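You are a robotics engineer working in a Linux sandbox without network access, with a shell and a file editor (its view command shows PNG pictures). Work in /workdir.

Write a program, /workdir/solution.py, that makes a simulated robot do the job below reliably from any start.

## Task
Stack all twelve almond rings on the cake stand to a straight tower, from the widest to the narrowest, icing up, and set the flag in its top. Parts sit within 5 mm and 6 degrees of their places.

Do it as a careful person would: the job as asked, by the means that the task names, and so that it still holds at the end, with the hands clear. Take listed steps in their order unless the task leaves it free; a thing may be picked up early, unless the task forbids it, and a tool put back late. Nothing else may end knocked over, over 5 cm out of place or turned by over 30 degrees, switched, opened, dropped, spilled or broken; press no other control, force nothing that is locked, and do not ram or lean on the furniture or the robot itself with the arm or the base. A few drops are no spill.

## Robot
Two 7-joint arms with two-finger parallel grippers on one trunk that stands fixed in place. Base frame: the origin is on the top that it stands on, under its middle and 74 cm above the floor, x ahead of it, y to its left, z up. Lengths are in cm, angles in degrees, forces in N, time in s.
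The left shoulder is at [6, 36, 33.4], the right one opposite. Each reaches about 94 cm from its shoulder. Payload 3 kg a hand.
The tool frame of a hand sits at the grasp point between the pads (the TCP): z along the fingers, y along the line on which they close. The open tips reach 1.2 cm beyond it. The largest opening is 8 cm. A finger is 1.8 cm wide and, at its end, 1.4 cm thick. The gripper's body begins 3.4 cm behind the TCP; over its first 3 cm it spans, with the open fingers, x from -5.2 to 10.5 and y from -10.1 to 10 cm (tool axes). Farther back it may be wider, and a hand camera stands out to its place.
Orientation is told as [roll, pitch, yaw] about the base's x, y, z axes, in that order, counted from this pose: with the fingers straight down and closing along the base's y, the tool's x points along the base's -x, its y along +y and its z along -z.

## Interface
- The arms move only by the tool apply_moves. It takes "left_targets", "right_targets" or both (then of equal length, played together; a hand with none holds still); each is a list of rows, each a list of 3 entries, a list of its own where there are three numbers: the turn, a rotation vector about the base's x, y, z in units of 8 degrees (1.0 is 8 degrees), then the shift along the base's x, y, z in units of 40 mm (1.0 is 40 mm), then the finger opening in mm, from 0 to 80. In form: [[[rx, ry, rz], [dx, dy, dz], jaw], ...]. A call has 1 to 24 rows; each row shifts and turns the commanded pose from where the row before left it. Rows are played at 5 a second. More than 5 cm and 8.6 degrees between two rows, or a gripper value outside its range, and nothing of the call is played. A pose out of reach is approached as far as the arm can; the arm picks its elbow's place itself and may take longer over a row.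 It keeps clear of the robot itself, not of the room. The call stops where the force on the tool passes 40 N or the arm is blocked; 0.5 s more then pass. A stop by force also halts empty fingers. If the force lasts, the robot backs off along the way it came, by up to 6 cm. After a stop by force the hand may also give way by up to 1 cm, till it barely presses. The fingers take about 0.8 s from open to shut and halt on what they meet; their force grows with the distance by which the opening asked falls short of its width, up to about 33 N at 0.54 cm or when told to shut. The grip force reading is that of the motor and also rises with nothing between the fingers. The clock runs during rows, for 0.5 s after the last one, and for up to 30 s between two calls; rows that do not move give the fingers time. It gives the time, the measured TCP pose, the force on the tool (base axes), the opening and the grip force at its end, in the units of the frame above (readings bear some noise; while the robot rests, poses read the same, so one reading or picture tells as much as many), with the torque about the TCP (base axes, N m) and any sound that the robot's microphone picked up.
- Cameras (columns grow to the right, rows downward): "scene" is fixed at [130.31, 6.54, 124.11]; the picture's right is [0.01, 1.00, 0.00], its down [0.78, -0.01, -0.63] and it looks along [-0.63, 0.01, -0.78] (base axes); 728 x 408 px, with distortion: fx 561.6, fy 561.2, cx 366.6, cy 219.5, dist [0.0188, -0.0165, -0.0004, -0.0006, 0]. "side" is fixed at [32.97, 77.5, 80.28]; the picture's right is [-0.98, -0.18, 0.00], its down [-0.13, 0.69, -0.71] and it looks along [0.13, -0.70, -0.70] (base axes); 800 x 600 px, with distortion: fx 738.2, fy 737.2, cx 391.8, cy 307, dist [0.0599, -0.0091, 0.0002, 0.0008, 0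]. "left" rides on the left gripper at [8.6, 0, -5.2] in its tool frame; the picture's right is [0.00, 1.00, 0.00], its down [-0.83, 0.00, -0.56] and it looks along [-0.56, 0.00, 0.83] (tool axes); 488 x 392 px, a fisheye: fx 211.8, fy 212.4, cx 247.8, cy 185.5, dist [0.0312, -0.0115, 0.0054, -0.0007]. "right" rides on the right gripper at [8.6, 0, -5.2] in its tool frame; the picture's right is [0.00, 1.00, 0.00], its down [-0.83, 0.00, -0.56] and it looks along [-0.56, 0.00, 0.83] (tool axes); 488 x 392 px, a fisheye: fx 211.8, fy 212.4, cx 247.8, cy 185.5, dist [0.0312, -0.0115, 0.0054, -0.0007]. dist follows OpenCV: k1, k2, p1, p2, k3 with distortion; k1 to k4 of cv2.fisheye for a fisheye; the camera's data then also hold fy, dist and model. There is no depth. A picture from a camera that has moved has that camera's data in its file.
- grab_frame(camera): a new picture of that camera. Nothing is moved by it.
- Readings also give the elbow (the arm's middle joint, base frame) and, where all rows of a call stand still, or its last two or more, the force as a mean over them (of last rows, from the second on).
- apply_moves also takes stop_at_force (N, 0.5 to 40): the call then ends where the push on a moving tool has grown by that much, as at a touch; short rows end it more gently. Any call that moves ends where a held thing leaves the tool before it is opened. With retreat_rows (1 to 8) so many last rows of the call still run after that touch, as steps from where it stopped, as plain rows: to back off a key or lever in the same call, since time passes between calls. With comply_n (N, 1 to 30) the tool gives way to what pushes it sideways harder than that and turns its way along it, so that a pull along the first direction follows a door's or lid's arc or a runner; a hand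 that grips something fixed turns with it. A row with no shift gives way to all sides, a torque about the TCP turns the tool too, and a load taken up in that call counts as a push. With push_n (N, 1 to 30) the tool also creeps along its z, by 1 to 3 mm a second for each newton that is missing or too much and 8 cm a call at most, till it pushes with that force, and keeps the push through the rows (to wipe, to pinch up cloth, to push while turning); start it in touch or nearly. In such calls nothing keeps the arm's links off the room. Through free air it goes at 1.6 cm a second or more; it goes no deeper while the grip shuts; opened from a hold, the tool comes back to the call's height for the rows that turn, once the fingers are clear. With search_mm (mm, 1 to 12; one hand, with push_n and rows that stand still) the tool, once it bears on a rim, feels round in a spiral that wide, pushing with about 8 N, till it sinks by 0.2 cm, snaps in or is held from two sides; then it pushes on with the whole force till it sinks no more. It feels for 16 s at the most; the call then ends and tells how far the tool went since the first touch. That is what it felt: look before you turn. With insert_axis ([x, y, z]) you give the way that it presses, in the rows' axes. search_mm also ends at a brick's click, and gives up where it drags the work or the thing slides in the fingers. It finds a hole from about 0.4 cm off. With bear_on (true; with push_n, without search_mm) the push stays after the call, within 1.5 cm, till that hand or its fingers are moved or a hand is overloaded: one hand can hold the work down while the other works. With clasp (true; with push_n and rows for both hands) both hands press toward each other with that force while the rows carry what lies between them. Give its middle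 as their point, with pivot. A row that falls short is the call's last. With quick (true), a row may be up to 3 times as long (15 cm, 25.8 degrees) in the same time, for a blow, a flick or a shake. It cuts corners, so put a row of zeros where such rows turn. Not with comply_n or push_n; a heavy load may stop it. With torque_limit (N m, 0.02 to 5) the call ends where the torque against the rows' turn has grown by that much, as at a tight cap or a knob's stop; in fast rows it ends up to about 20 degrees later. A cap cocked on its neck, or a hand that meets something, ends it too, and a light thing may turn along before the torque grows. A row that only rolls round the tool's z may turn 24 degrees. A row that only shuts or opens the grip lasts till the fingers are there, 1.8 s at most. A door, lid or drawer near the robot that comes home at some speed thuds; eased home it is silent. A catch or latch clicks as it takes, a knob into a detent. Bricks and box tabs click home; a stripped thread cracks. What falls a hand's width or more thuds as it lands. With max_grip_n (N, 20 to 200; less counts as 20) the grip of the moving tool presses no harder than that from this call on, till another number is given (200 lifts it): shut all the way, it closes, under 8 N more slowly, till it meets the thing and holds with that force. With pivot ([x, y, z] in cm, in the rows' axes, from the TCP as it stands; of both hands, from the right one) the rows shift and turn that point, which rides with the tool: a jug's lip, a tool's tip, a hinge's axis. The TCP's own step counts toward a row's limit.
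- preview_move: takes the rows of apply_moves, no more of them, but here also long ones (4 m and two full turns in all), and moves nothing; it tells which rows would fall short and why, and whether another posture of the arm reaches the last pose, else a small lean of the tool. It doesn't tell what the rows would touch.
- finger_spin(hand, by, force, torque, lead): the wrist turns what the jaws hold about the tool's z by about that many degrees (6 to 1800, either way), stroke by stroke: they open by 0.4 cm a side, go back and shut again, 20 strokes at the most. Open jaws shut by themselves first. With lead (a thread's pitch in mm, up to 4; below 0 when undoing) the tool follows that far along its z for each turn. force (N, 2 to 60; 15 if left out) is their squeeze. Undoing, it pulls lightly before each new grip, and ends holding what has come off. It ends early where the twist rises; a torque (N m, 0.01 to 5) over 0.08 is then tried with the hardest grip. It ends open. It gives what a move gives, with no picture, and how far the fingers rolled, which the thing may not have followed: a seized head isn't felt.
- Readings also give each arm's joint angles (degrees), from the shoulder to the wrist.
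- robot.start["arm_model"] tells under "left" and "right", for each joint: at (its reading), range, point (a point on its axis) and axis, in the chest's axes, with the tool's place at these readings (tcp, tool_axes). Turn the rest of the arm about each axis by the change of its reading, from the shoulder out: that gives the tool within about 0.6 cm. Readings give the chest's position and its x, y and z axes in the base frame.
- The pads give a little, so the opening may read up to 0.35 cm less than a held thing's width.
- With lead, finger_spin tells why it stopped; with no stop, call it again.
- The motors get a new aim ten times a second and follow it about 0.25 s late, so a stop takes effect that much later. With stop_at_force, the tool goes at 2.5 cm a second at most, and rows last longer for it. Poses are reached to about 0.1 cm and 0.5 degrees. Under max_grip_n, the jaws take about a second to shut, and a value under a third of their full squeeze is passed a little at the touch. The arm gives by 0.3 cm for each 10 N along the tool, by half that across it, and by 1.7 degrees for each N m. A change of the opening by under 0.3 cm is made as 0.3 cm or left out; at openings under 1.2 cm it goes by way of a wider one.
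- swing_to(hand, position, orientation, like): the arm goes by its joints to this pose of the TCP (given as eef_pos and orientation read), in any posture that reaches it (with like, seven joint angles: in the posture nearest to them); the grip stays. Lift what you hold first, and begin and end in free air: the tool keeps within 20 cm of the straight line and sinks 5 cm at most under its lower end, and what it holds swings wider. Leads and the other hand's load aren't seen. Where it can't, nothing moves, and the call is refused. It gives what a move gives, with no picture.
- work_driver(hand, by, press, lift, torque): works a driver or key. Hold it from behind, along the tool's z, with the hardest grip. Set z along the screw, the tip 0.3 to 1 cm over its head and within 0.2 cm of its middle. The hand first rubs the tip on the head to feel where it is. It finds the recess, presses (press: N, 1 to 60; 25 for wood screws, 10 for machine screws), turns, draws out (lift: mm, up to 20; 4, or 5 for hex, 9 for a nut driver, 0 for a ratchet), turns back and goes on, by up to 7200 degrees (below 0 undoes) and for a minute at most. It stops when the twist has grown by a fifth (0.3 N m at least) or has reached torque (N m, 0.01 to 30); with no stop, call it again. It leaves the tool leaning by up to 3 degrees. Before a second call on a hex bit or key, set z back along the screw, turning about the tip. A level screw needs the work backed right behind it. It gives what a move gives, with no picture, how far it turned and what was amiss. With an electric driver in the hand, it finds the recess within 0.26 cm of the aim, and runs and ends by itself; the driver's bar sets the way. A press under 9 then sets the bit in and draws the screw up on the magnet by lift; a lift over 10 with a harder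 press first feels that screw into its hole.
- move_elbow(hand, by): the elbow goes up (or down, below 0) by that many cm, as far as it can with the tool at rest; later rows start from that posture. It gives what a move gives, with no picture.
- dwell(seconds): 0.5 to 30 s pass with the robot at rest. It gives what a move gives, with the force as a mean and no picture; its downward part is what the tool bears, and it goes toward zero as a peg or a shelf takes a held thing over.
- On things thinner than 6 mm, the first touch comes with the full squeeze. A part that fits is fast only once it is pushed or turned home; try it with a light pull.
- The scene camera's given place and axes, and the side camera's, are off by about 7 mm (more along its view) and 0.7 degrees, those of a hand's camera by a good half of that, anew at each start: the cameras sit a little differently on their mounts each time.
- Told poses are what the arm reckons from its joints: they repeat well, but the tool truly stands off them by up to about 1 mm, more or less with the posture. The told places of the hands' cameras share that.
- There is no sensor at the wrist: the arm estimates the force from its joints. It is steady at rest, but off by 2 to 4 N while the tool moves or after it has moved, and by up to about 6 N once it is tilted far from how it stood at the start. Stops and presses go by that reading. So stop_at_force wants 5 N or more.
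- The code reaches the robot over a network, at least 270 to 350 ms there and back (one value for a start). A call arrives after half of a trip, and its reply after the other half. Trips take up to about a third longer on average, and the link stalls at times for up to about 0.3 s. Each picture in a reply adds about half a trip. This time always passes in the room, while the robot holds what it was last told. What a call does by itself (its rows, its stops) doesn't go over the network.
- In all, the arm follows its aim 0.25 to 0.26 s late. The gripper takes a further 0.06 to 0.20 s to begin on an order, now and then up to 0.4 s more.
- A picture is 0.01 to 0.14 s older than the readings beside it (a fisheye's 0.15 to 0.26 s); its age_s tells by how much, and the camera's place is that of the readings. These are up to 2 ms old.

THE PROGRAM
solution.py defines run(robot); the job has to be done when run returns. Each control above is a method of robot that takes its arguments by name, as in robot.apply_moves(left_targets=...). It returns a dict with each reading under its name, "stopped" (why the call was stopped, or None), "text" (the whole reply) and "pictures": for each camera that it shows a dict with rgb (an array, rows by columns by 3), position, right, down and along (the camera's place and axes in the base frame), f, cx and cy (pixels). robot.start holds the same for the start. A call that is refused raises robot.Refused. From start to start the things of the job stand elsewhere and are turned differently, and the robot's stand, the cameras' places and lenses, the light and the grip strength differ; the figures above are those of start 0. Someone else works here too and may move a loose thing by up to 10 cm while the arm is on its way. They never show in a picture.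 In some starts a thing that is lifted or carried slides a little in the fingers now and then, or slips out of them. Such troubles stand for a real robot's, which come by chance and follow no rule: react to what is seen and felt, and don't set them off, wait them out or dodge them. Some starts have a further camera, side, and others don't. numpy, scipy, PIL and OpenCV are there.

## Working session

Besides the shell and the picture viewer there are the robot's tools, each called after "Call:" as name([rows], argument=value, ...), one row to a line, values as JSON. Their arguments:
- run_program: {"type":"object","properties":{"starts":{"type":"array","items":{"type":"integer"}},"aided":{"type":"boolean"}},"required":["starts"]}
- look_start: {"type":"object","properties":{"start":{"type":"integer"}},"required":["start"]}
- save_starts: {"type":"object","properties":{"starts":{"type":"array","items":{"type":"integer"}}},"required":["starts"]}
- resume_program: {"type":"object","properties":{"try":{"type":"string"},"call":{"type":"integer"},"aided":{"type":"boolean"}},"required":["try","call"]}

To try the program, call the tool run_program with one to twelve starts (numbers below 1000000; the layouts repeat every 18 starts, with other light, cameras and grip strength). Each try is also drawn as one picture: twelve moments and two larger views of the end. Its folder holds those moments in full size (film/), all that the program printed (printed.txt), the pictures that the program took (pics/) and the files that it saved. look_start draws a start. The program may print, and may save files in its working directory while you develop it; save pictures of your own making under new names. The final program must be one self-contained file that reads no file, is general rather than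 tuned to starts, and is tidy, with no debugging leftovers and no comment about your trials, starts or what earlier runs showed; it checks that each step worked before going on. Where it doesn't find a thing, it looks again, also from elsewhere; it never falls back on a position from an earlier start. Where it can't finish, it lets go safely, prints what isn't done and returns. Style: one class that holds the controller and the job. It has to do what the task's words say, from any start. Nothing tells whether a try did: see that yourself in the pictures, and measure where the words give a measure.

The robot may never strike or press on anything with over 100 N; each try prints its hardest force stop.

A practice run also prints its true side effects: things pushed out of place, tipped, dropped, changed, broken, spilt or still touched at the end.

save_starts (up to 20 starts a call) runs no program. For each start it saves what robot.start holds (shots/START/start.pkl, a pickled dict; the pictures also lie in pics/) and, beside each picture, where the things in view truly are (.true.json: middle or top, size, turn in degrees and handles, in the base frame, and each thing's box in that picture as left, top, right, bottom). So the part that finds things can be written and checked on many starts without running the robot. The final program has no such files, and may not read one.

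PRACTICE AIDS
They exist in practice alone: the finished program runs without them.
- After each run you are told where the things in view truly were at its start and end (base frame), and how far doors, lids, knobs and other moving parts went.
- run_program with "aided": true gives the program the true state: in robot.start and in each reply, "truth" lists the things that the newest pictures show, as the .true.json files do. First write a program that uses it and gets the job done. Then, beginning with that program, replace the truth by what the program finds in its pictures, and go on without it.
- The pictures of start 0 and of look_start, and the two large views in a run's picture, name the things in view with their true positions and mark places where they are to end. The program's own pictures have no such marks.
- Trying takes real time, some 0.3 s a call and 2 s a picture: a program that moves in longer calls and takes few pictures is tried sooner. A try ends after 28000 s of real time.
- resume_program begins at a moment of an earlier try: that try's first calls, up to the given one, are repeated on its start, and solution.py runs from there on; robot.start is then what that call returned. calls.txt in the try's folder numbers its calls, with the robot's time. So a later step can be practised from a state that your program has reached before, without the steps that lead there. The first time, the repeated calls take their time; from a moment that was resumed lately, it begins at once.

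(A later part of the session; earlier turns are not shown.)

View /workdir/my/a.png

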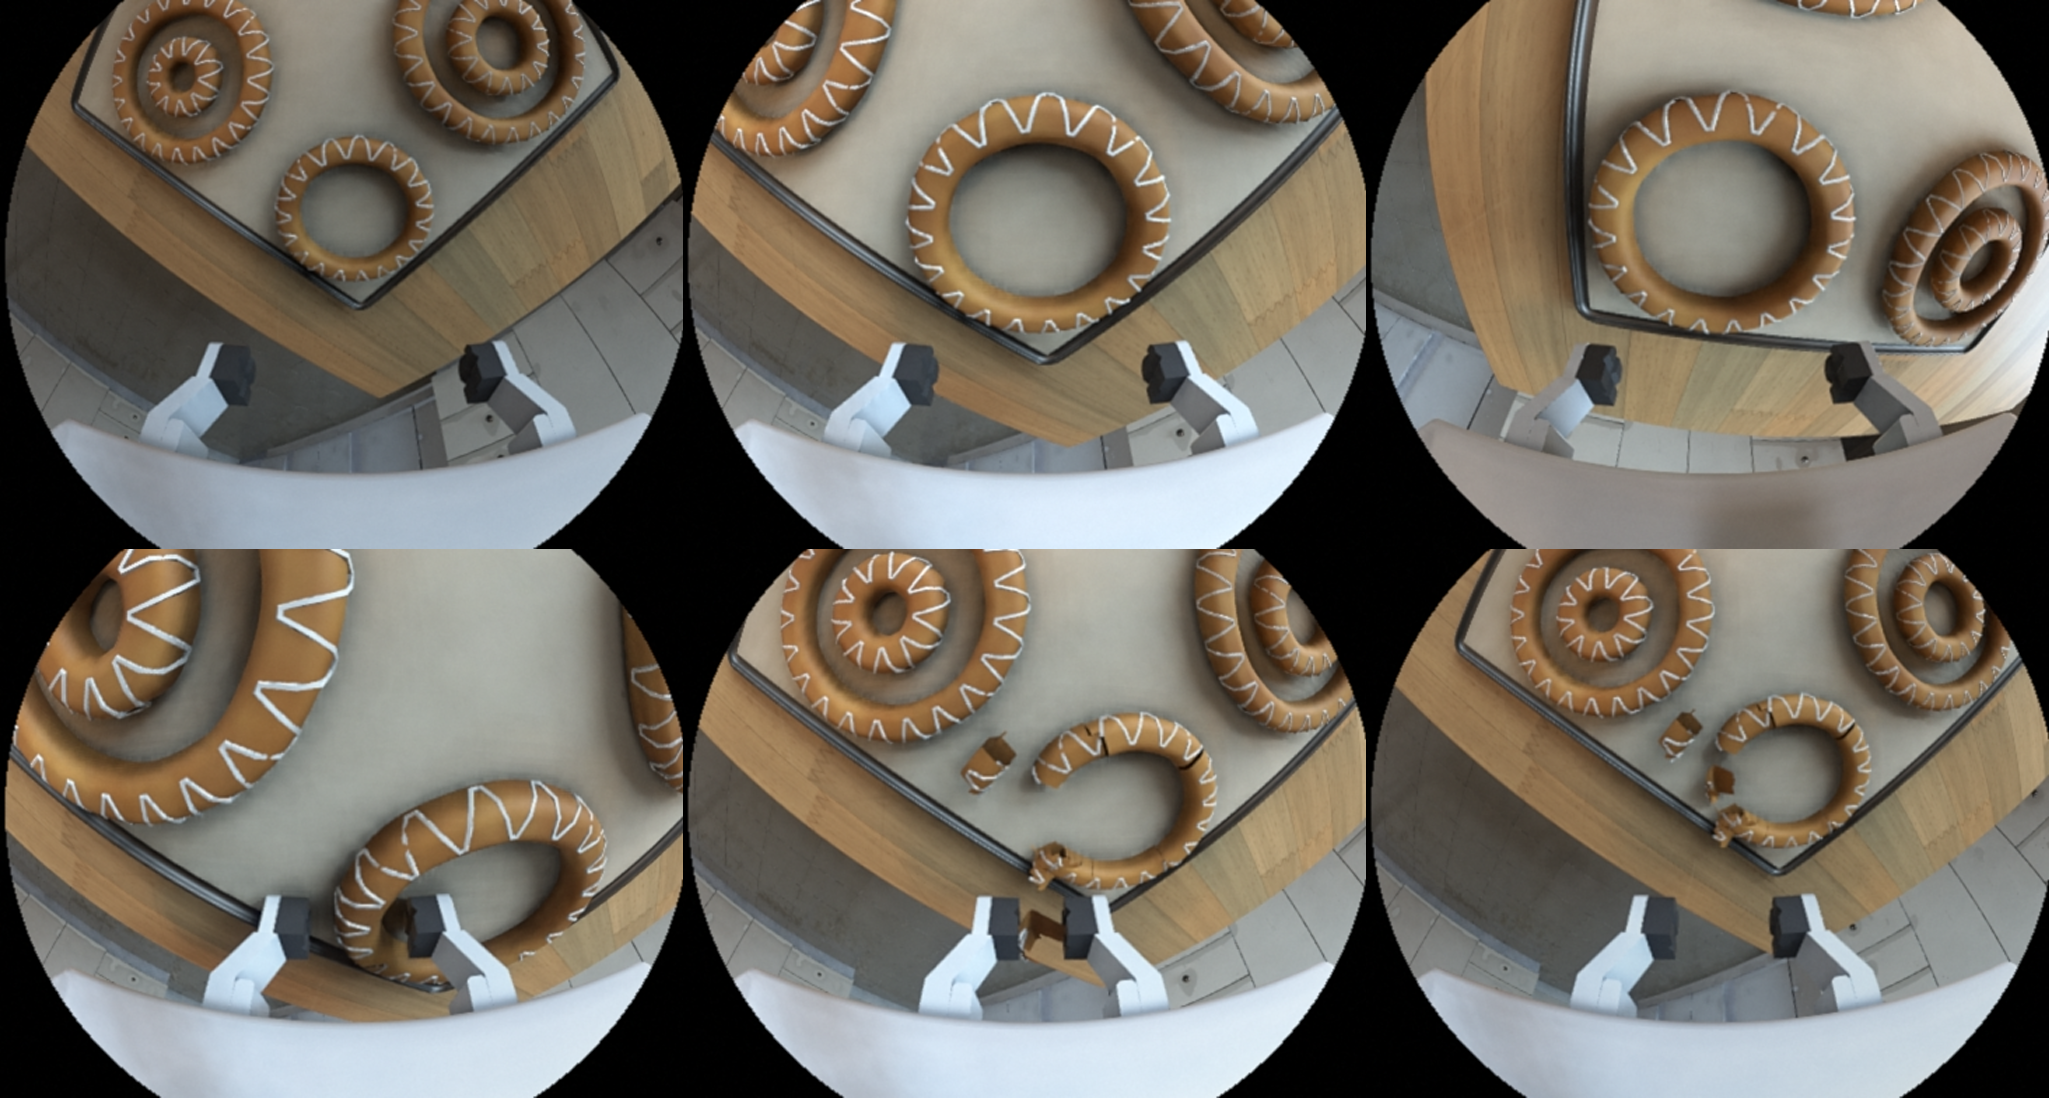

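View /workdir/my/b.png

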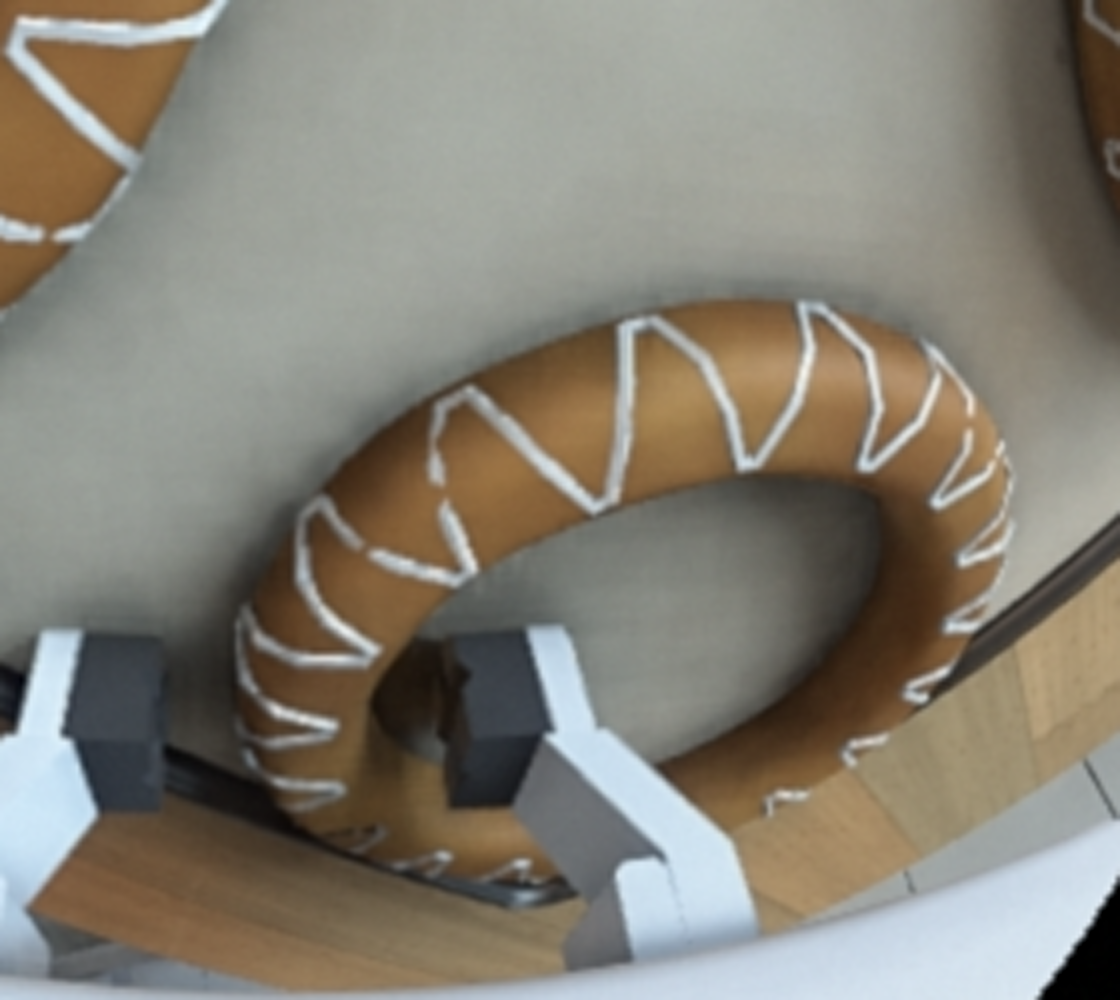

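```bash
cd /workdir; cat > dev/base.py <<'EOF'
import time, pickle
import numpy as np
from scipy.spatial.transform import Rotation as Rot
R0 = np.diag([-1., 1., -1.])
def rz(a): return Rot.from_euler('z', a, degrees=True).as_matrix()
def u(a): return np.array([np.cos(np.radians(a)), np.sin(np.radians(a)), 0])
class Dev:
    def __init__(s, robot):
        s.r = robot; s.last = robot.start; s.n = 0; s.log=[]
        s.jaw = {h: 10*robot.start[h+'_width'] for h in ('left','right')}
        s.truth = {}
        s.note(robot.start)
        s.cmd = {h: s.pose(h) for h in ('left','right')}
    def note(s, o):
        for t in o.get('truth', []) or []:
            s.truth[round(t['size'][0],1)] = t
    def pose(s, h):
        return np.array(s.last[h+'_eef_pos']), Rot.from_euler('xyz', s.last[h+'_orientation'], degrees=True).as_matrix() @ R0
    def rows(s, h, p, R, jaw, step=4.0, turn=8.0, frm=None):
        p0, Rn = frm or s.cmd[h]
        d = np.array(p, float) - p0
        w = Rot.from_matrix(R @ Rn.T).as_rotvec(degrees=True)
        n = max(1, int(np.ceil(max(np.linalg.norm(d)/step, np.linalg.norm(w)/turn))))
        return [[list(w/n/8), list(d/n/4), float(jaw)]]*n
    def go(s, h, p, yaw, jaw=None, step=4.0, hold=1, R=None, say=True, **kw):
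        if jaw is not None: s.jaw[h] = jaw
        R = rz(yaw) @ R0 if R is None else R
        rows = s.rows(h, p, R, s.jaw[h], step) + [[[0,0,0],[0,0,0],float(s.jaw[h])]]*hold
        while rows:
            o = s.r.apply_moves(**{h+'_targets': rows[:24]}, **kw); rows = rows[24:]
            s.last = o; s.note(o); s.cmd[h] = (np.array(p,float), R)
            if say or o['stopped']: print('go', h[0], np.round(p,2), yaw, '->', o[h+'_eef_pos'], o[h+'_orientation'], 'w', o[h+'_width'], o[h+'_finger_force'], 'F', o[h+'_force'], 'q', np.round(o[h+'_joint angles']).astype(int).tolist(), o['stopped'], o.get('heard',''))
            if o['stopped']: s.cmd[h] = s.pose(h); break
        return o
    def snap(s, cam, tag=''):
        o = s.r.grab_frame(camera=cam); s.note(o)
        d = dict(pic=o['pictures'][cam], cam=cam, tag=tag, read={k:v for k,v in s.last.items() if k not in ('pictures','text','truth')}, truth=o.get('truth'))
        pickle.dump(d, open('snap%03d.pkl'%s.n,'wb')); s.n+=1
        return o
EOF
cat dev/base.py > solution.py; cat >> solution.py <<'EOF'
def run(robot):
    s = Dev(robot)
    s.go('right', [35,-75,40], -50)
    s.go('left', [38, 5, 25], -45)
    for tgt in ([12.3,-18],[22.6,-29.6],[7.5,-16],[18,-29],[21,-5],[17,-24],[27,-29],[12,-10],[38,6],[72,29]):
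        line=''
        for yaw in range(-210,121,15):
            a = s.rows('left', [tgt[0],tgt[1],15], rz(-45)@R0, 80, step=20, turn=200)
            a += [[[0,0,(yaw+45)/8/4],[0,0,0],80]]*4+[[[0,0,0],[0,0,-13.2/4],80]]
            o = robot.preview_move(left_targets=a)
            t=o['text']
            line += ' %d:'%yaw+('.' if 'every row' in t else 'A' if 'other arm' in t else 'B' if 'body' in t else 'J' if 'joint' in t else '?')
        print(tgt,line)
    for size in (14.0,12.4,10.0,8.4,13.2,11.6,10.8,9.2):
        c=np.array(s.truth[size]['centre'])
        yaws = (-100,-60,-140) if c[1]<0 else (-50,0,50)
        for yaw,hgt in zip(yaws,(10,13,17)):
            p=c+u(yaw)*3; p[2]=hgt
            s.go('left',p,yaw); s.snap('left',size)
    for size in (6.5,19.0):
        c=np.array(s.truth[size]['centre'])
        for yaw,hgt,b in ((-80,12,0),(-20,12,-4),(40,12,3),(100,16,0)):
            p=c+u(yaw)*b; p[2]=hgt
            s.go('left',p,yaw); s.snap('left',size)
    s.go('left',[40,8,32],0); s.snap('left','high')
    s.go('left',[25,-15,32],-90); s.snap('left','high'); s.snap('scene')
EOF
```

```text
(no output)
```

Call:
run_program(starts=[0], aided=true)

```text
start 0: the program ran to its end; ended at 226 s after 301 calls; force stops 0; side effects: none; picture: runs/003_start0/film.png
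truly, at the start (base frame, cm): china cake stand middle [38.6, 6.0, 1.7], turned 133.0 degrees; almond ring middle [12.3, -18.0, 1.1], turned 49.0 degrees; almond ring middle [58.7, 38.1, 1.1], turned 86.0 degrees; almond ring middle [32.2, -16.2, 1.1], turned 123.0 degrees; almond ring middle [60.7, 18.5, 1.1], turned 160.0 degrees; almond ring middle [70.9, 29.3, 1.1], turned -163.0 degrees; almond ring middle [21.4, -5.2, 1.1], turned -126.0 degrees; almond ring middle [47.8, 28.7, 1.1], turned -89.0 degrees; almond ring middle [22.6, -29.6, 1.1], turned -52.0 degrees; almond ring middle [12.3, -18.0, 1.1], turned -15.0 degrees; almond ring middle [58.7, 38.1, 1.1], turned 22.0 degrees; almond ring middle [32.2, -16.2, 1.1], turned 59.0 degrees; almond ring middle [60.7, 18.5, 1.1], turned 96.0 degrees; marzipan top with flag middle [51.7, 20.2, 4.2], turned 59.0 degrees; almond ring tray middle [59.1, 28.2, 0.7], turned 49.0 degrees
truly, at the end (base frame, cm): china cake stand middle [38.6, 6.0, 1.7], turned 133.0 degrees; almond ring middle [12.3, -18.0, 1.1], turned 49.0 degrees; almond ring middle [58.7, 38.1, 1.1], turned 86.0 degrees; almond ring middle [32.2, -16.2, 1.1], turned 123.0 degrees; almond ring middle [60.7, 18.5, 1.1], turned 160.0 degrees; almond ring middle [70.9, 29.3, 1.1], turned -163.0 degrees; almond ring middle [21.4, -5.2, 1.1], turned -126.0 degrees; almond ring middle [47.8, 28.7, 1.1], turned -89.0 degrees; almond ring middle [22.6, -29.6, 1.1], turned -52.0 degrees; almond ring middle [12.3, -18.0, 1.1], turned -15.0 degrees; almond ring middle [58.7, 38.1, 1.1], turned 22.0 degrees; almond ring middle [32.2, -16.2, 1.1], turned 59.0 degrees; almond ring middle [60.7, 18.5, 1.1], turned 96.0 degrees; marzipan top with flag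 middle [51.7, 20.2, 4.2], turned 59.0 degrees; almond ring sheet middle [21.8, -17.2, 0.4], turned 49.0 degrees
, 33, 112, -27, 42, -12] None 
go l [63.7 18.5 13. ] 0 -> [66.27, 22.01, 14.64] [-0.1, -0.2, 4.4] w 8.0 0.2 F [-0.5, 0.7, -1.0] q [-10, 28, 25, 112, -17, 43, 28] None 
go l [62.63 20.8  17.  ] 50 -> [65.18, 24.34, 18.56] [-0.2, 0.0, 54.6] w 8.0 0.1 F [1.3, 0.0, -1.3] q [-5, 20, 17, 115, -8, 45, 71] None 
go l [72.83 27.   10.  ] -50 -> [75.36, 30.53, 11.54] [0.1, 0.2, -45.4] w 8.0 0.0 F [-0.1, 0.9, -0.2] q [-19, 45, 28, 91, -26, 51, -26] None 
go l [73.9 29.3 13. ] 0 -> [76.42, 32.85, 14.64] [-0.2, -0.1, 4.4] w 8.0 0.0 F [0.5, 1.1, -0.7] q [-15, 42, 21, 89, -17, 53, 16] None 
go l [72.83 31.6  17.  ] 50 -> [75.33, 35.17, 18.54] [0.0, 0.0, 54.7] w 8.0 0.0 F [0.8, 1.3, -0.6] q [-9, 35, 12, 92, -8, 55, 60] None 
go l [49.73 26.4  10.  ] -50 -> [52.21, 30.03, 11.52] [0.1, 0.1, -45.4] w 8.0 0.0 F [1.3, -0.5, -0.4] q [-28, 12, 33, 144, -15, 27, -27] None 
go l [50.8 28.7 13. ] 0 -> [53.23, 32.23, 14.62] [-0.1, -0.1, 4.5] w 8.0 0.0 F [0.8, 0.5, -1.2] q [-24, 7, 27, 143, -6, 31, 13] None 
go l [49.73 31.   17.  ] 50 -> [52.15, 34.58, 18.6] [-0.2, 0.1, 54.7] w 8.0 0.0 F [-0.4, -0.2, -0.9] q [-22, -1, 24, 144, 1, 37, 56] None 
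go l [51.7 20.2 12. ] -80 -> [54.23, 23.69, 13.59] [-0.1, 0.1, -75.5] w 8.0 0.0 F [0.6, 0.5, 0.3] q [-25, 14, 38, 138, -16, 33, -50] None 
go l [47.94 21.57 12.  ] -20 -> [50.47, 25.09, 13.61] [-0.2, -0.2, -15.6] w 8.0 0.1 F [1.0, 0.5, -0.3] q [-18, 7, 31, 146, -7, 28, 3] None 
go l [54.   22.13 12.  ] 40 -> [56.55, 25.66, 13.62] [0.1, 0.1, 44.4] w 8.0 0.0 F [0.9, 0.5, -0.8] q [-10, 14, 20, 134, -9, 33, 62] None 
go l [51.7 20.2 16. ] 100 -> [54.21, 23.67, 17.62] [0.2, -0.1, 104.6] w 8.0 0.1 F [0.5, 0.6, -1.0] q [14, 6, 0, 137, 0, 37, 119] None 
go l [38.6  6.  12. ] -80 -> [41.17, 9.4, 13.66] [0.2, 0.3, -75.6] w 8.0 0.0 F [1.3, 0.8, -0.7] q [19, 4, 18, 149, -3, 28, -36] None 
go l [34.84  7.37 12.  ] -20 -> [37.34, 10.8, 13.68] [0.0, -0.1, -15.6] w 8.0 0.2 F [0.9, -0.4, 0.3] q [20, -2, 19, 156, 2, 26, 22] None 
go l [40.9   7.93 12.  ] 40 -> [43.43, 11.36, 13.67] [0.3, 0.0, 44.3] w 8.0 0.0 F [-0.4, 1.1, -0.3] q [18, 4, 15, 147, -2, 29, 80] None 
go l [38.6  6.  16. ] 100 -> [41.07, 9.42, 17.79] [0.0, 0.1, 104.3] w 8.0 0.1 F [0.7, 1.1, -0.2] q [132, 42, -92, 144, 56, 54, 102] None 
go l [40  8 32] 0 -> [42.57, 11.43, 33.7] [0.0, -0.2, 4.4] w 8.0 0.0 F [0.6, 0.2, -0.7] q [147, 39, -121, 136, 35, 71, 10] None 
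go l [ 25 -15  32] -90 -> [27.54, -11.68, 33.67] [0.0, 0.1, -85.6] w 8.0 0.1 F [0.8, 0.2, 0.6] q [156, 35, -102, 121, 36, 72, -46] None
```

```bash
cd /workdir; cut -c1-260 runs/003_start0/printed.txt | head -32
```

```text
go r [ 35 -75  40] -50 -> [34.95, -75.05, 40.08] [0.0, -0.1, -49.9] w 8.0 0.1 F [0.9, 0.1, -0.3] q [-25, -15, -26, 123, -7, 70, 2] None 
go l [38  5 25] -45 -> [37.97, 4.99, 25.1] [0.3, 0.1, -45.1] w 8.0 0.2 F [0.3, 0.9, -0.1] q [25, -12, 19, 144, 5, 47, -4] None 
[12.3, -18]  -210:A -195:A -180:A -165:A -150:A -135:A -120:A -105:A -90:A -75:A -60:A -45:A -30:A -15:A 0:A 15:A 30:A 45:A 60:A 75:A 90:A 105:A 120:A
[22.6, -29.6]  -210:A -195:A -180:A -165:A -150:A -135:A -120:A -105:A -90:A -75:A -60:A -45:A -30:A -15:A 0:A 15:A 30:A 45:A 60:A 75:A 90:A 105:A 120:A
[7.5, -16]  -210:. -195:B -180:B -165:B -150:. -135:. -120:. -105:. -90:. -75:. -60:. -45:. -30:. -15:B 0:B 15:B 30:. 45:B 60:B 75:B 90:B 105:B 120:B
[18, -29]  -210:A -195:A -180:A -165:A -150:A -135:A -120:A -105:A -90:A -75:A -60:A -45:A -30:A -15:A 0:A 15:A 30:A 45:A 60:A 75:A 90:A 105:A 120:A
[21, -5]  -210:. -195:. -180:. -165:. -150:. -135:. -120:. -105:. -90:. -75:. -60:. -45:. -30:. -15:. 0:. 15:. 30:. 45:. 60:. 75:. 90:B 105:B 120:B
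[17, -24]  -210:A -195:A -180:A -165:A -150:A -135:A -120:A -105:A -90:A -75:A -60:A -45:A -30:A -15:A 0:A 15:A 30:A 45:A 60:A 75:A 90:A 105:A 120:A
[27, -29]  -210:. -195:. -180:. -165:. -150:. -135:. -120:. -105:. -90:. -75:. -60:. -45:. -30:. -15:. 0:. 15:. 30:. 45:A 60:A 75:A 90:A 105:A 120:A
[12, -10]  -210:. -195:. -180:. -165:. -150:. -135:. -120:. -105:. -90:. -75:. -60:. -45:. -30:. -15:. 0:. 15:. 30:. 45:B 60:B 75:B 90:B 105:B 120:B
[38, 6]  -210:. -195:. -180:. -165:. -150:. -135:. -120:. -105:. -90:. -75:. -60:. -45:. -30:. -15:. 0:. 15:. 30:. 45:. 60:. 75:. 90:. 105:. 120:.
[72, 29]  -210:. -195:. -180:. -165:. -150:. -135:. -120:. -105:. -90:. -75:. -60:. -45:. -30:. -15:. 0:. 15:. 30:. 45:. 60:. 75:. 90:. 105:. 120:.
go l [ 11.78 -20.95  10.  ] -100 -> [14.46, -18.33, 11.54] [0.1, 0.0, -94.2] w 8.0 0.0 F [0.3, 1.0, -0.1] q [49, 24, 31, 127, -22, 35, 2] None 
go l [ 13.8 -20.6  13. ] -60 -> [16.5, -17.97, 14.61] [0.1, 0.2, -54.5] w 8.0 0.0 F [-0.2, 0.7, -0.2] q [52, 18, 26, 127, -14, 38, 34] None 
go l [ 10.   -19.93  17.  ] -140 -> [12.66, -17.31, 18.5] [0.1, 0.0, -134.4] w 8.0 0.0 F [1.4, 0.9, -0.6] q [40, 14, 43, 129, -14, 42, -41] None 
go l [ 31.68 -19.15  10.  ] -100 -> [34.41, -16.54, 11.51] [0.2, 0.0, -94.3] w 8.0 0.0 F [0.2, 0.2, 0.3] q [37, 29, 25, 117, -19, 38, -20] None 
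go l [ 33.7 -18.8  13. ] -60 -> [36.41, -16.22, 14.53] [0.1, -0.2, -54.3] w 8.0 0.2 F [0.1, 0.8, -0.7] q [42, 25, 19, 115, -12, 41, 14] None 
go l [ 29.9  -18.13  17.  ] -140 -> [32.57, -15.49, 18.47] [0.2, 0.0, -134.2] w 8.0 0.1 F [0.6, 0.1, -0.8] q [29, 20, 35, 120, -16, 45, -60] None 
go l [20.88 -8.15 10.  ] -100 -> [23.56, -5.58, 11.5] [0.2, -0.2, -94.4] w 8.0 0.0 F [0.7, 0.1, -0.4] q [34, 10, 32, 147, -12, 25, -19] None 
go l [22.9 -7.8 13. ] -60 -> [25.57, -5.17, 14.47] [0.3, 0.1, -54.2] w 8.0 0.1 F [1.0, 0.8, -1.2] q [35, 5, 29, 146, -5, 30, 14] None 
go l [19.1  -7.13 17.  ] -140 -> [21.72, -4.55, 18.47] [0.1, -0.2, -134.2] w 8.0 0.1 F [1.3, 1.2, -1.1] q [38, -6, 31, 149, 5, 36, -69] None 
go l [ 22.08 -32.55  10.  ] -100 -> [24.68, -29.17, 11.58] [0.1, 0.1, -95.3] w 8.0 0.0 F [0.8, 0.9, -0.2] q [40, 46, 40, 95, -36, 52, 0] None 
go l [ 24.1 -32.2  13. ] -60 -> [26.71, -28.81, 14.69] [0.1, 0.2, -55.4] w 8.0 0.0 F [-1.0, 0.2, -1.5] q [42, 42, 36, 95, -29, 54, 34] None 
go l [ 20.3  -31.53  17.  ] -140 -> [22.88, -28.09, 18.64] [0.2, 0.0, -135.4] w 8.0 0.0 F [0.4, 0.3, -0.7] q [32, 42, 52, 98, -38, 59, -38] None 
go l [60.63 35.8  10.  ] -50 -> [63.22, 39.27, 11.58] [0.1, -0.1, -45.6] w 8.0 0.1 F [0.7, 0.1, 0.1] q [-34, 27, 31, 122, -22, 37, -34] None 
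go l [61.7 38.1 13. ] 0 -> [64.32, 41.55, 14.63] [0.2, 0.1, 4.7] w 8.0 0.0 F [0.2, 0.0, -2.0] q [-27, 23, 22, 119, -13, 40, 8] None 
go l [60.63 40.4  17.  ] 50 -> [63.24, 43.84, 18.54] [-0.1, -0.1, 54.7] w 8.0 0.1 F [0.3, -0.7, -0.7] q [-22, 16, 14, 121, -6, 43, 51] None 
go l [62.63 16.2  10.  ] -50 -> [65.15, 19.69, 11.55] [0.2, -0.1, -45.3] w 8.0 0.2 F [-0.2, 0.4, -0.7] q [-16, 34, 33, 112, -27, 42, -12] None 
go l [63.7 18.5 13. ] 0 -> [66.27, 22.01, 14.64] [-0.1, -0.2, 4.4] w 8.0 0.2 F [-0.5, 0.7, -1.0] q [-10, 28, 25, 112, -17, 43, 28] None 
go l [62.63 20.8  17.  ] 50 -> [65.18, 24.34, 18.56] [-0.2, 0.0, 54.6] w 8.0 0.1 F [1.3, 0.0, -1.3] q [-5, 20, 17, 115, -8, 45, 71] None 
go l [72.83 27.   10.  ] -50 -> [75.36, 30.53, 11.54] [0.1, 0.2, -45.4] w 8.0 0.0 F [-0.1, 0.9, -0.2] q [-19, 45, 28, 91, -26, 51, -26] None 
go l [73.9 29.3 13. ] 0 -> [76.42, 32.85, 14.64] [-0.2, -0.1, 4.4] w 8.0 0.0 F [0.5, 1.1, -0.7] q [-15, 42, 21, 89, -17, 53, 16] None 
```

View /workdir/runs/003_start0/film.png

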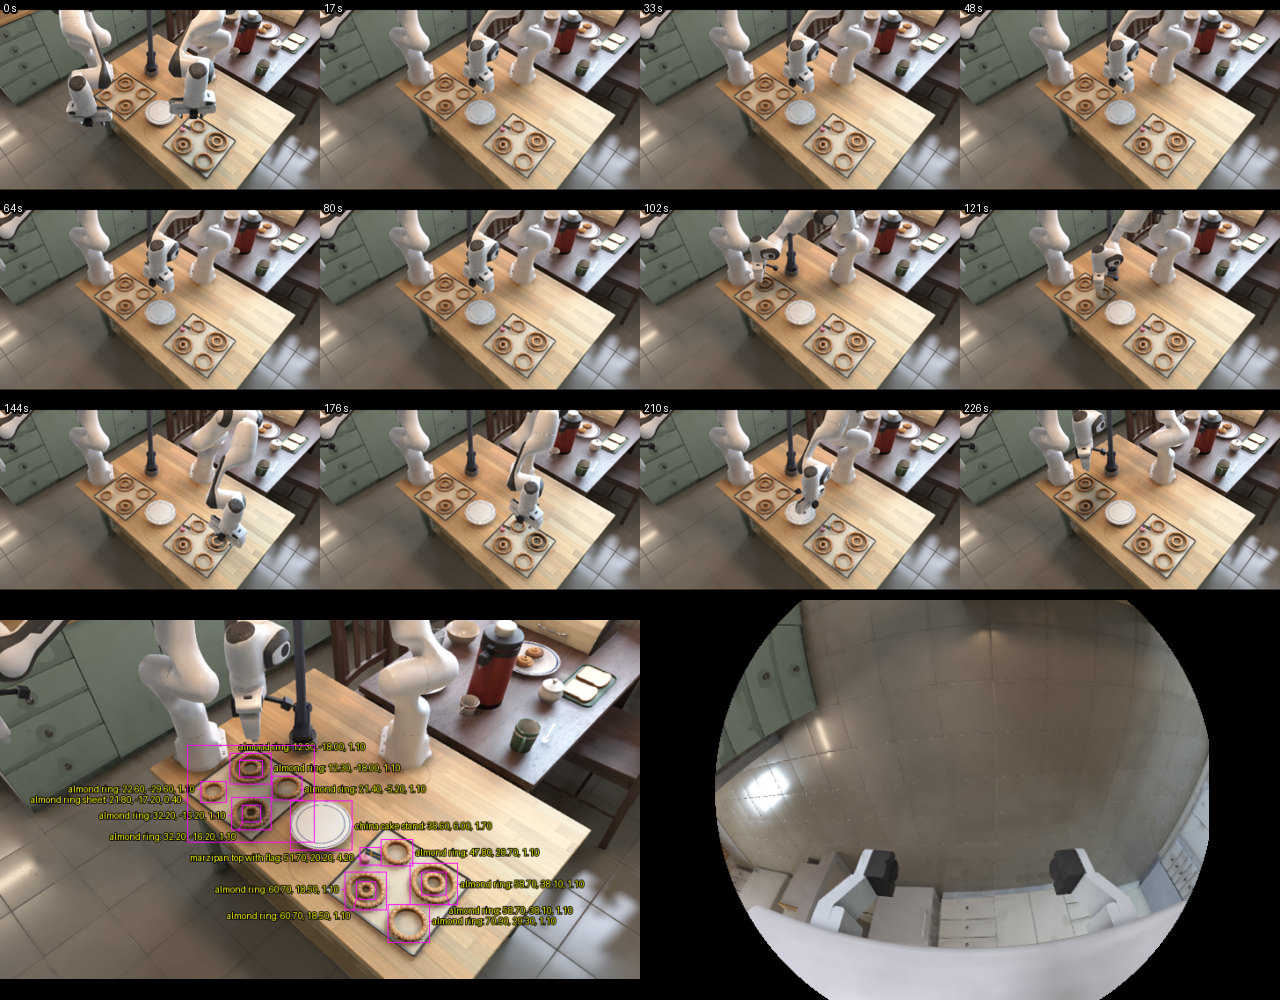

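```bash
cd /workdir; cat dev/base.py > solution.py; cat >> solution.py <<'EOF'
import re
def run(robot):
    s = Dev(robot)
    s.go('left', [35, 0, 20], -80)
    o=robot.move_elbow(hand='left', by=20); print(o['left_joint angles'], o['left_elbow'], o['stopped']); s.last=o; s.cmd['left']=s.pose('left')
    for az,rad,z in ((-10,65,35),(-45,70,40),(-75,70,45),(-30,78,35)):
        p=np.array([6,-36,z])+u(az)*rad
        s.go('right', p, az)
        o=robot.move_elbow(hand='right', by=20); print('PARK',az,rad,o['right_joint angles']); s.last=o; s.cmd['right']=s.pose('right')
        for tgt in ([12,-18],[9,-22],[17,-28],[20,-29],[23,-29]):
            line=''
            for yaw in range(-170,11,30):
                a = [[[0,0,(yaw+80)/8],[0,0,-12/4],80]]
                a += [[[0,0,0],[(tgt[0]-35)/16,tgt[1]/16,0],80]]*4+[[[0,0,0],[0,0,-6.2/4],80]]
                o = robot.preview_move(left_targets=a)
                t=o['text']; m=re.search(r'short by ([\d.]+)',t)
                line += ' %d:'%yaw+('.' if 'every row' in t else 'A' if 'other arm' in t else 'B' if 'body' in t else 'J' if 'joint' in t else '?')+(m.group(1) if m else '')
            print(tgt,line)
    s.snap('scene'); s.snap('right')
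EOF
```

```text
(no output)
```

Call:
run_program(starts=[0])

```text
start 0: the program ran to its end; ended at 81 s after 152 calls; force stops 0; side effects: none; picture: runs/004_start0/film.png
truly, at the start (base frame, cm): china cake stand middle [38.6, 6.0, 1.7], turned 133.0 degrees; almond ring middle [12.3, -18.0, 1.1], turned 49.0 degrees; almond ring middle [58.7, 38.1, 1.1], turned 86.0 degrees; almond ring middle [32.2, -16.2, 1.1], turned 123.0 degrees; almond ring middle [60.7, 18.5, 1.1], turned 160.0 degrees; almond ring middle [70.9, 29.3, 1.1], turned -163.0 degrees; almond ring middle [21.4, -5.2, 1.1], turned -126.0 degrees; almond ring middle [47.8, 28.7, 1.1], turned -89.0 degrees; almond ring middle [22.6, -29.6, 1.1], turned -52.0 degrees; almond ring middle [12.3, -18.0, 1.1], turned -15.0 degrees; almond ring middle [58.7, 38.1, 1.1], turned 22.0 degrees; almond ring middle [32.2, -16.2, 1.1], turned 59.0 degrees; almond ring middle [60.7, 18.5, 1.1], turned 96.0 degrees; marzipan top with flag middle [51.7, 20.2, 4.2], turned 59.0 degrees; almond ring tray middle [59.1, 28.2, 0.7], turned 49.0 degrees
truly, at the end (base frame, cm): china cake stand middle [38.6, 6.0, 1.7], turned 133.0 degrees; almond ring middle [12.3, -18.0, 1.1], turned 49.0 degrees; almond ring middle [58.7, 38.1, 1.1], turned 86.0 degrees; almond ring middle [32.2, -16.2, 1.1], turned 123.0 degrees; almond ring middle [60.7, 18.5, 1.1], turned 160.0 degrees; almond ring middle [70.9, 29.3, 1.1], turned -163.0 degrees; almond ring middle [21.4, -5.2, 1.1], turned -126.0 degrees; almond ring middle [47.8, 28.7, 1.1], turned -89.0 degrees; almond ring middle [22.6, -29.6, 1.1], turned -52.0 degrees; almond ring middle [12.3, -18.0, 1.1], turned -15.0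 degrees; almond ring middle [58.7, 38.1, 1.1], turned 22.0 degrees; almond ring middle [32.2, -16.2, 1.1], turned 59.0 degrees; almond ring middle [60.7, 18.5, 1.1], turned 96.0 degrees; marzipan top with flag middle [51.7, 20.2, 4.2], turned 59.0 degrees; almond ring sheet middle [21.8, -17.2, 0.4], turned 49.0 degrees; almond ring tray middle [59.1, 28.2, 0.7], turned 49.0 degrees
go l [35  0 20] -80 -> [34.99, -0.0, 20.01] [0.2, -0.2, -79.9] w 8.0 0.2 F [1.4, 1.1, 0.7] q [28, -3, 23, 144, 2, 39, -30] None 
[28.2, -2.8, 23.1, 143.7, 1.7, 38.7, -29.9] [9.79, 30.28, 65.3] None
go r [ 70.01 -47.29  35.  ] -10 -> [70.0, -47.34, 35.07] [0.0, 0.1, -10.1] w 8.0 0.0 F [-0.6, 0.8, -0.1] q [-6, 17, -4, 93, 1, 70, -1] None 
PARK -10 65 [-6.4, 17.4, -4.2, 92.6, 1.3, 70.1, -0.7]
[12, -18]  -170:A0.8 -140:. -110:. -80:. -50:. -20:B2.1 10:A0.6
[9, -22]  -170:A5.7 -140:A5.6 -110:A5.5 -80:A5.5 -50:A6.1 -20:B7.4 10:A5.6
[17, -28]  -170:A2.9 -140:A2.9 -110:A3.0 -80:B5.7 -50:B7.5 -20:B6.2 10:B5.9
[20, -29]  -170:A1.9 -140:A1.9 -110:B1.0 -80:B5.0 -50:B5.9 -20:A2.9 10:B5.5
[23, -29]  -170:. -140:. -110:. -80:B2.7 -50:B2.9 -20:. 10:B3.4
go r [ 55.5 -85.5  40. ] -45 -> [55.48, -85.47, 40.0] [-0.1, 0.0, -44.9] w 8.0 0.0 F [-0.4, 0.4, -0.7] q [-31, 29, -20, 70, 9, 83, -5] None 
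PARK -45 70 [-31.3, 29.0, -19.5, 69.4, 9.3, 83.1, -4.8]
[12, -18]  -170:B0.8 -140:. -110:. -80:. -50:. -20:B2.1 10:B0.6
[9, -22]  -170:B5.7 -140:A5.3 -110:A5.3 -80:A5.3 -50:B6.1 -20:B7.4 10:B5.6
[17, -28]  -170:A5.9 -140:A5.9 -110:A5.9 -80:A5.9 -50:B7.5 -20:A6.2 10:A5.9
[20, -29]  -170:A3.4 -140:A3.4 -110:A3.4 -80:B5.0 -50:B5.9 -20:A3.6 10:B5.5
[23, -29]  -170:. -140:. -110:. -80:B2.7 -50:B2.9 -20:. 10:B3.4
go r [  24.12 -103.61   45.  ] -75 -> [24.1, -103.69, 45.02] [0.1, 0.0, -74.9] w 8.0 0.0 F [0.4, -1.0, -0.5] q [-57, 33, -30, 58, 16, 93, -7] None 
PARK -75 70 [-72.6, 30.3, -4.0, 58.4, 2.1, 91.3, -1.1]
[12, -18]  -170:B0.8 -140:. -110:. -80:. -50:. -20:B2.1 10:B0.6
[9, -22]  -170:B5.7 -140:B1.5 -110:B1.9 -80:B1.9 -50:B6.1 -20:B7.4 10:B5.6
[17, -28]  -170:A3.9 -140:A3.9 -110:A3.9 -80:B5.7 -50:B7.5 -20:B6.2 10:B5.9
[20, -29]  -170:A3.1 -140:A3.1 -110:A3.1 -80:B5.0 -50:B5.9 -20:A3.1 10:B5.5
[23, -29]  -170:A0.6 -140:A0.6 -110:A0.6 -80:B2.7 -50:B2.9 -20:A0.5 10:B3.4
go r [ 73.55 -75.    35.  ] -30 -> [71.94, -75.97, 35.18] [-0.2, 0.1, -31.7] w 8.0 0.1 F [-0.9, 1.4, -0.6] q [-34, 57, 11, 27, -10, 96, 2] None 
PARK -30 78 [-34.3, 57.4, 11.1, 26.7, -9.5, 96.4, 2.4]
[12, -18]  -170:B0.8 -140:. -110:. -80:. -50:. -20:B2.1 10:B0.6
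[9, -22]  -170:B5.7 -140:A4.8 -110:A4.8 -80:A4.8 -50:B6.1 -20:B7.4 10:B5.6
[17, -28]  -170:A6.2 -140:A6.2 -110:A6.2 -80:A6.2 -50:B7.5 -20:A6.2 10:A6.2
[20, -29]  -170:A4.3 -140:A4.3 -110:A4.3 -80:A5.0 -50:B5.9 -20:A4.3 10:B5.5
[23, -29]  -170:A1.0 -140:A1.4 -110:A1.5 -80:B2.7 -50:B2.9 -20:A2.0 10:B3.4
```

```bash
cd /workdir; cat > dev/geo.py <<'EOF'
import numpy as np, cv2, pickle, glob
from scipy.spatial.transform import Rotation as Rot
def project(pic, P, mount=None):
    A=np.array([pic['right'],pic['down'],pic['along']],float); c=np.array(pic['position'],float)
    X=(P-c)@A.T
    if mount is not None:
        X=(X-mount[3:])@Rot.from_rotvec(mount[:3]).as_matrix()
    k=pic['dist']
    if pic['model']=='fisheye':
        r=np.hypot(X[...,0],X[...,1])+1e-9; t=np.arctan2(r,X[...,2]); t2=t*t
        s=t*(1+t2*(k[0]+t2*(k[1]+t2*(k[2]+t2*k[3]))))/r
        x,y=X[...,0]*s,X[...,1]*s
    else:
        x,y=X[...,0]/X[...,2],X[...,1]/X[...,2]; r2=x*x+y*y; s=1+r2*(k[0]+r2*(k[1]+r2*k[4]))
        x,y=x*s+2*k[2]*x*y+k[3]*(r2+2*x*x), y*s+k[2]*(r2+2*y*y)+2*k[3]*x*y
    return np.stack([pic['f']*x+pic['cx'],pic['fy']*y+pic['cy']],-1)
def sample(img,uv):
    return cv2.remap(img,uv[...,0].astype(np.float32),uv[...,1].astype(np.float32),cv2.INTER_CUBIC)
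def load(run): return [pickle.load(open(f,'rb')) for f in sorted(glob.glob(f'/workdir/runs/{run}/snap*.pkl'))]
EOF
cat > dev/t1.py <<'EOF'
from geo import *
import json
S=load('003_start0')
T={t['size'][0]:t for t in json.load(open('/workdir/shots/0/pics/000_scene.true.json'))['things']}
ims=[]
for i in range(0,24,3):
    s=S[i]; t=T[s['tag']]; c=np.array(t['centre'])
    g=np.linspace(-8,8,480); X,Y=np.meshgrid(g,-g)
    P=np.stack([X,Y,0*X+0.4],-1)@Rot.from_euler('z',t['yaw'],degrees=True).as_matrix().T+c
    ims.append(sample(s['pic']['rgb'],project(s['pic'],P))[:,:,::-1])
cv2.imwrite('/workdir/my/a.png',np.vstack([np.hstack(ims[:4]),np.hstack(ims[4:])]))
ims=[S[i]['pic']['rgb'][:,:,::-1] for i in (0,9,24,25,26,27,28,29,30,31,32,33)]
cv2.imwrite('/workdir/my/b.png',np.vstack([np.hstack(ims[j*4:j*4+4]) for j in range(3)]))
EOF
cd dev; python3 t1.py
```

```text
(no output)
```

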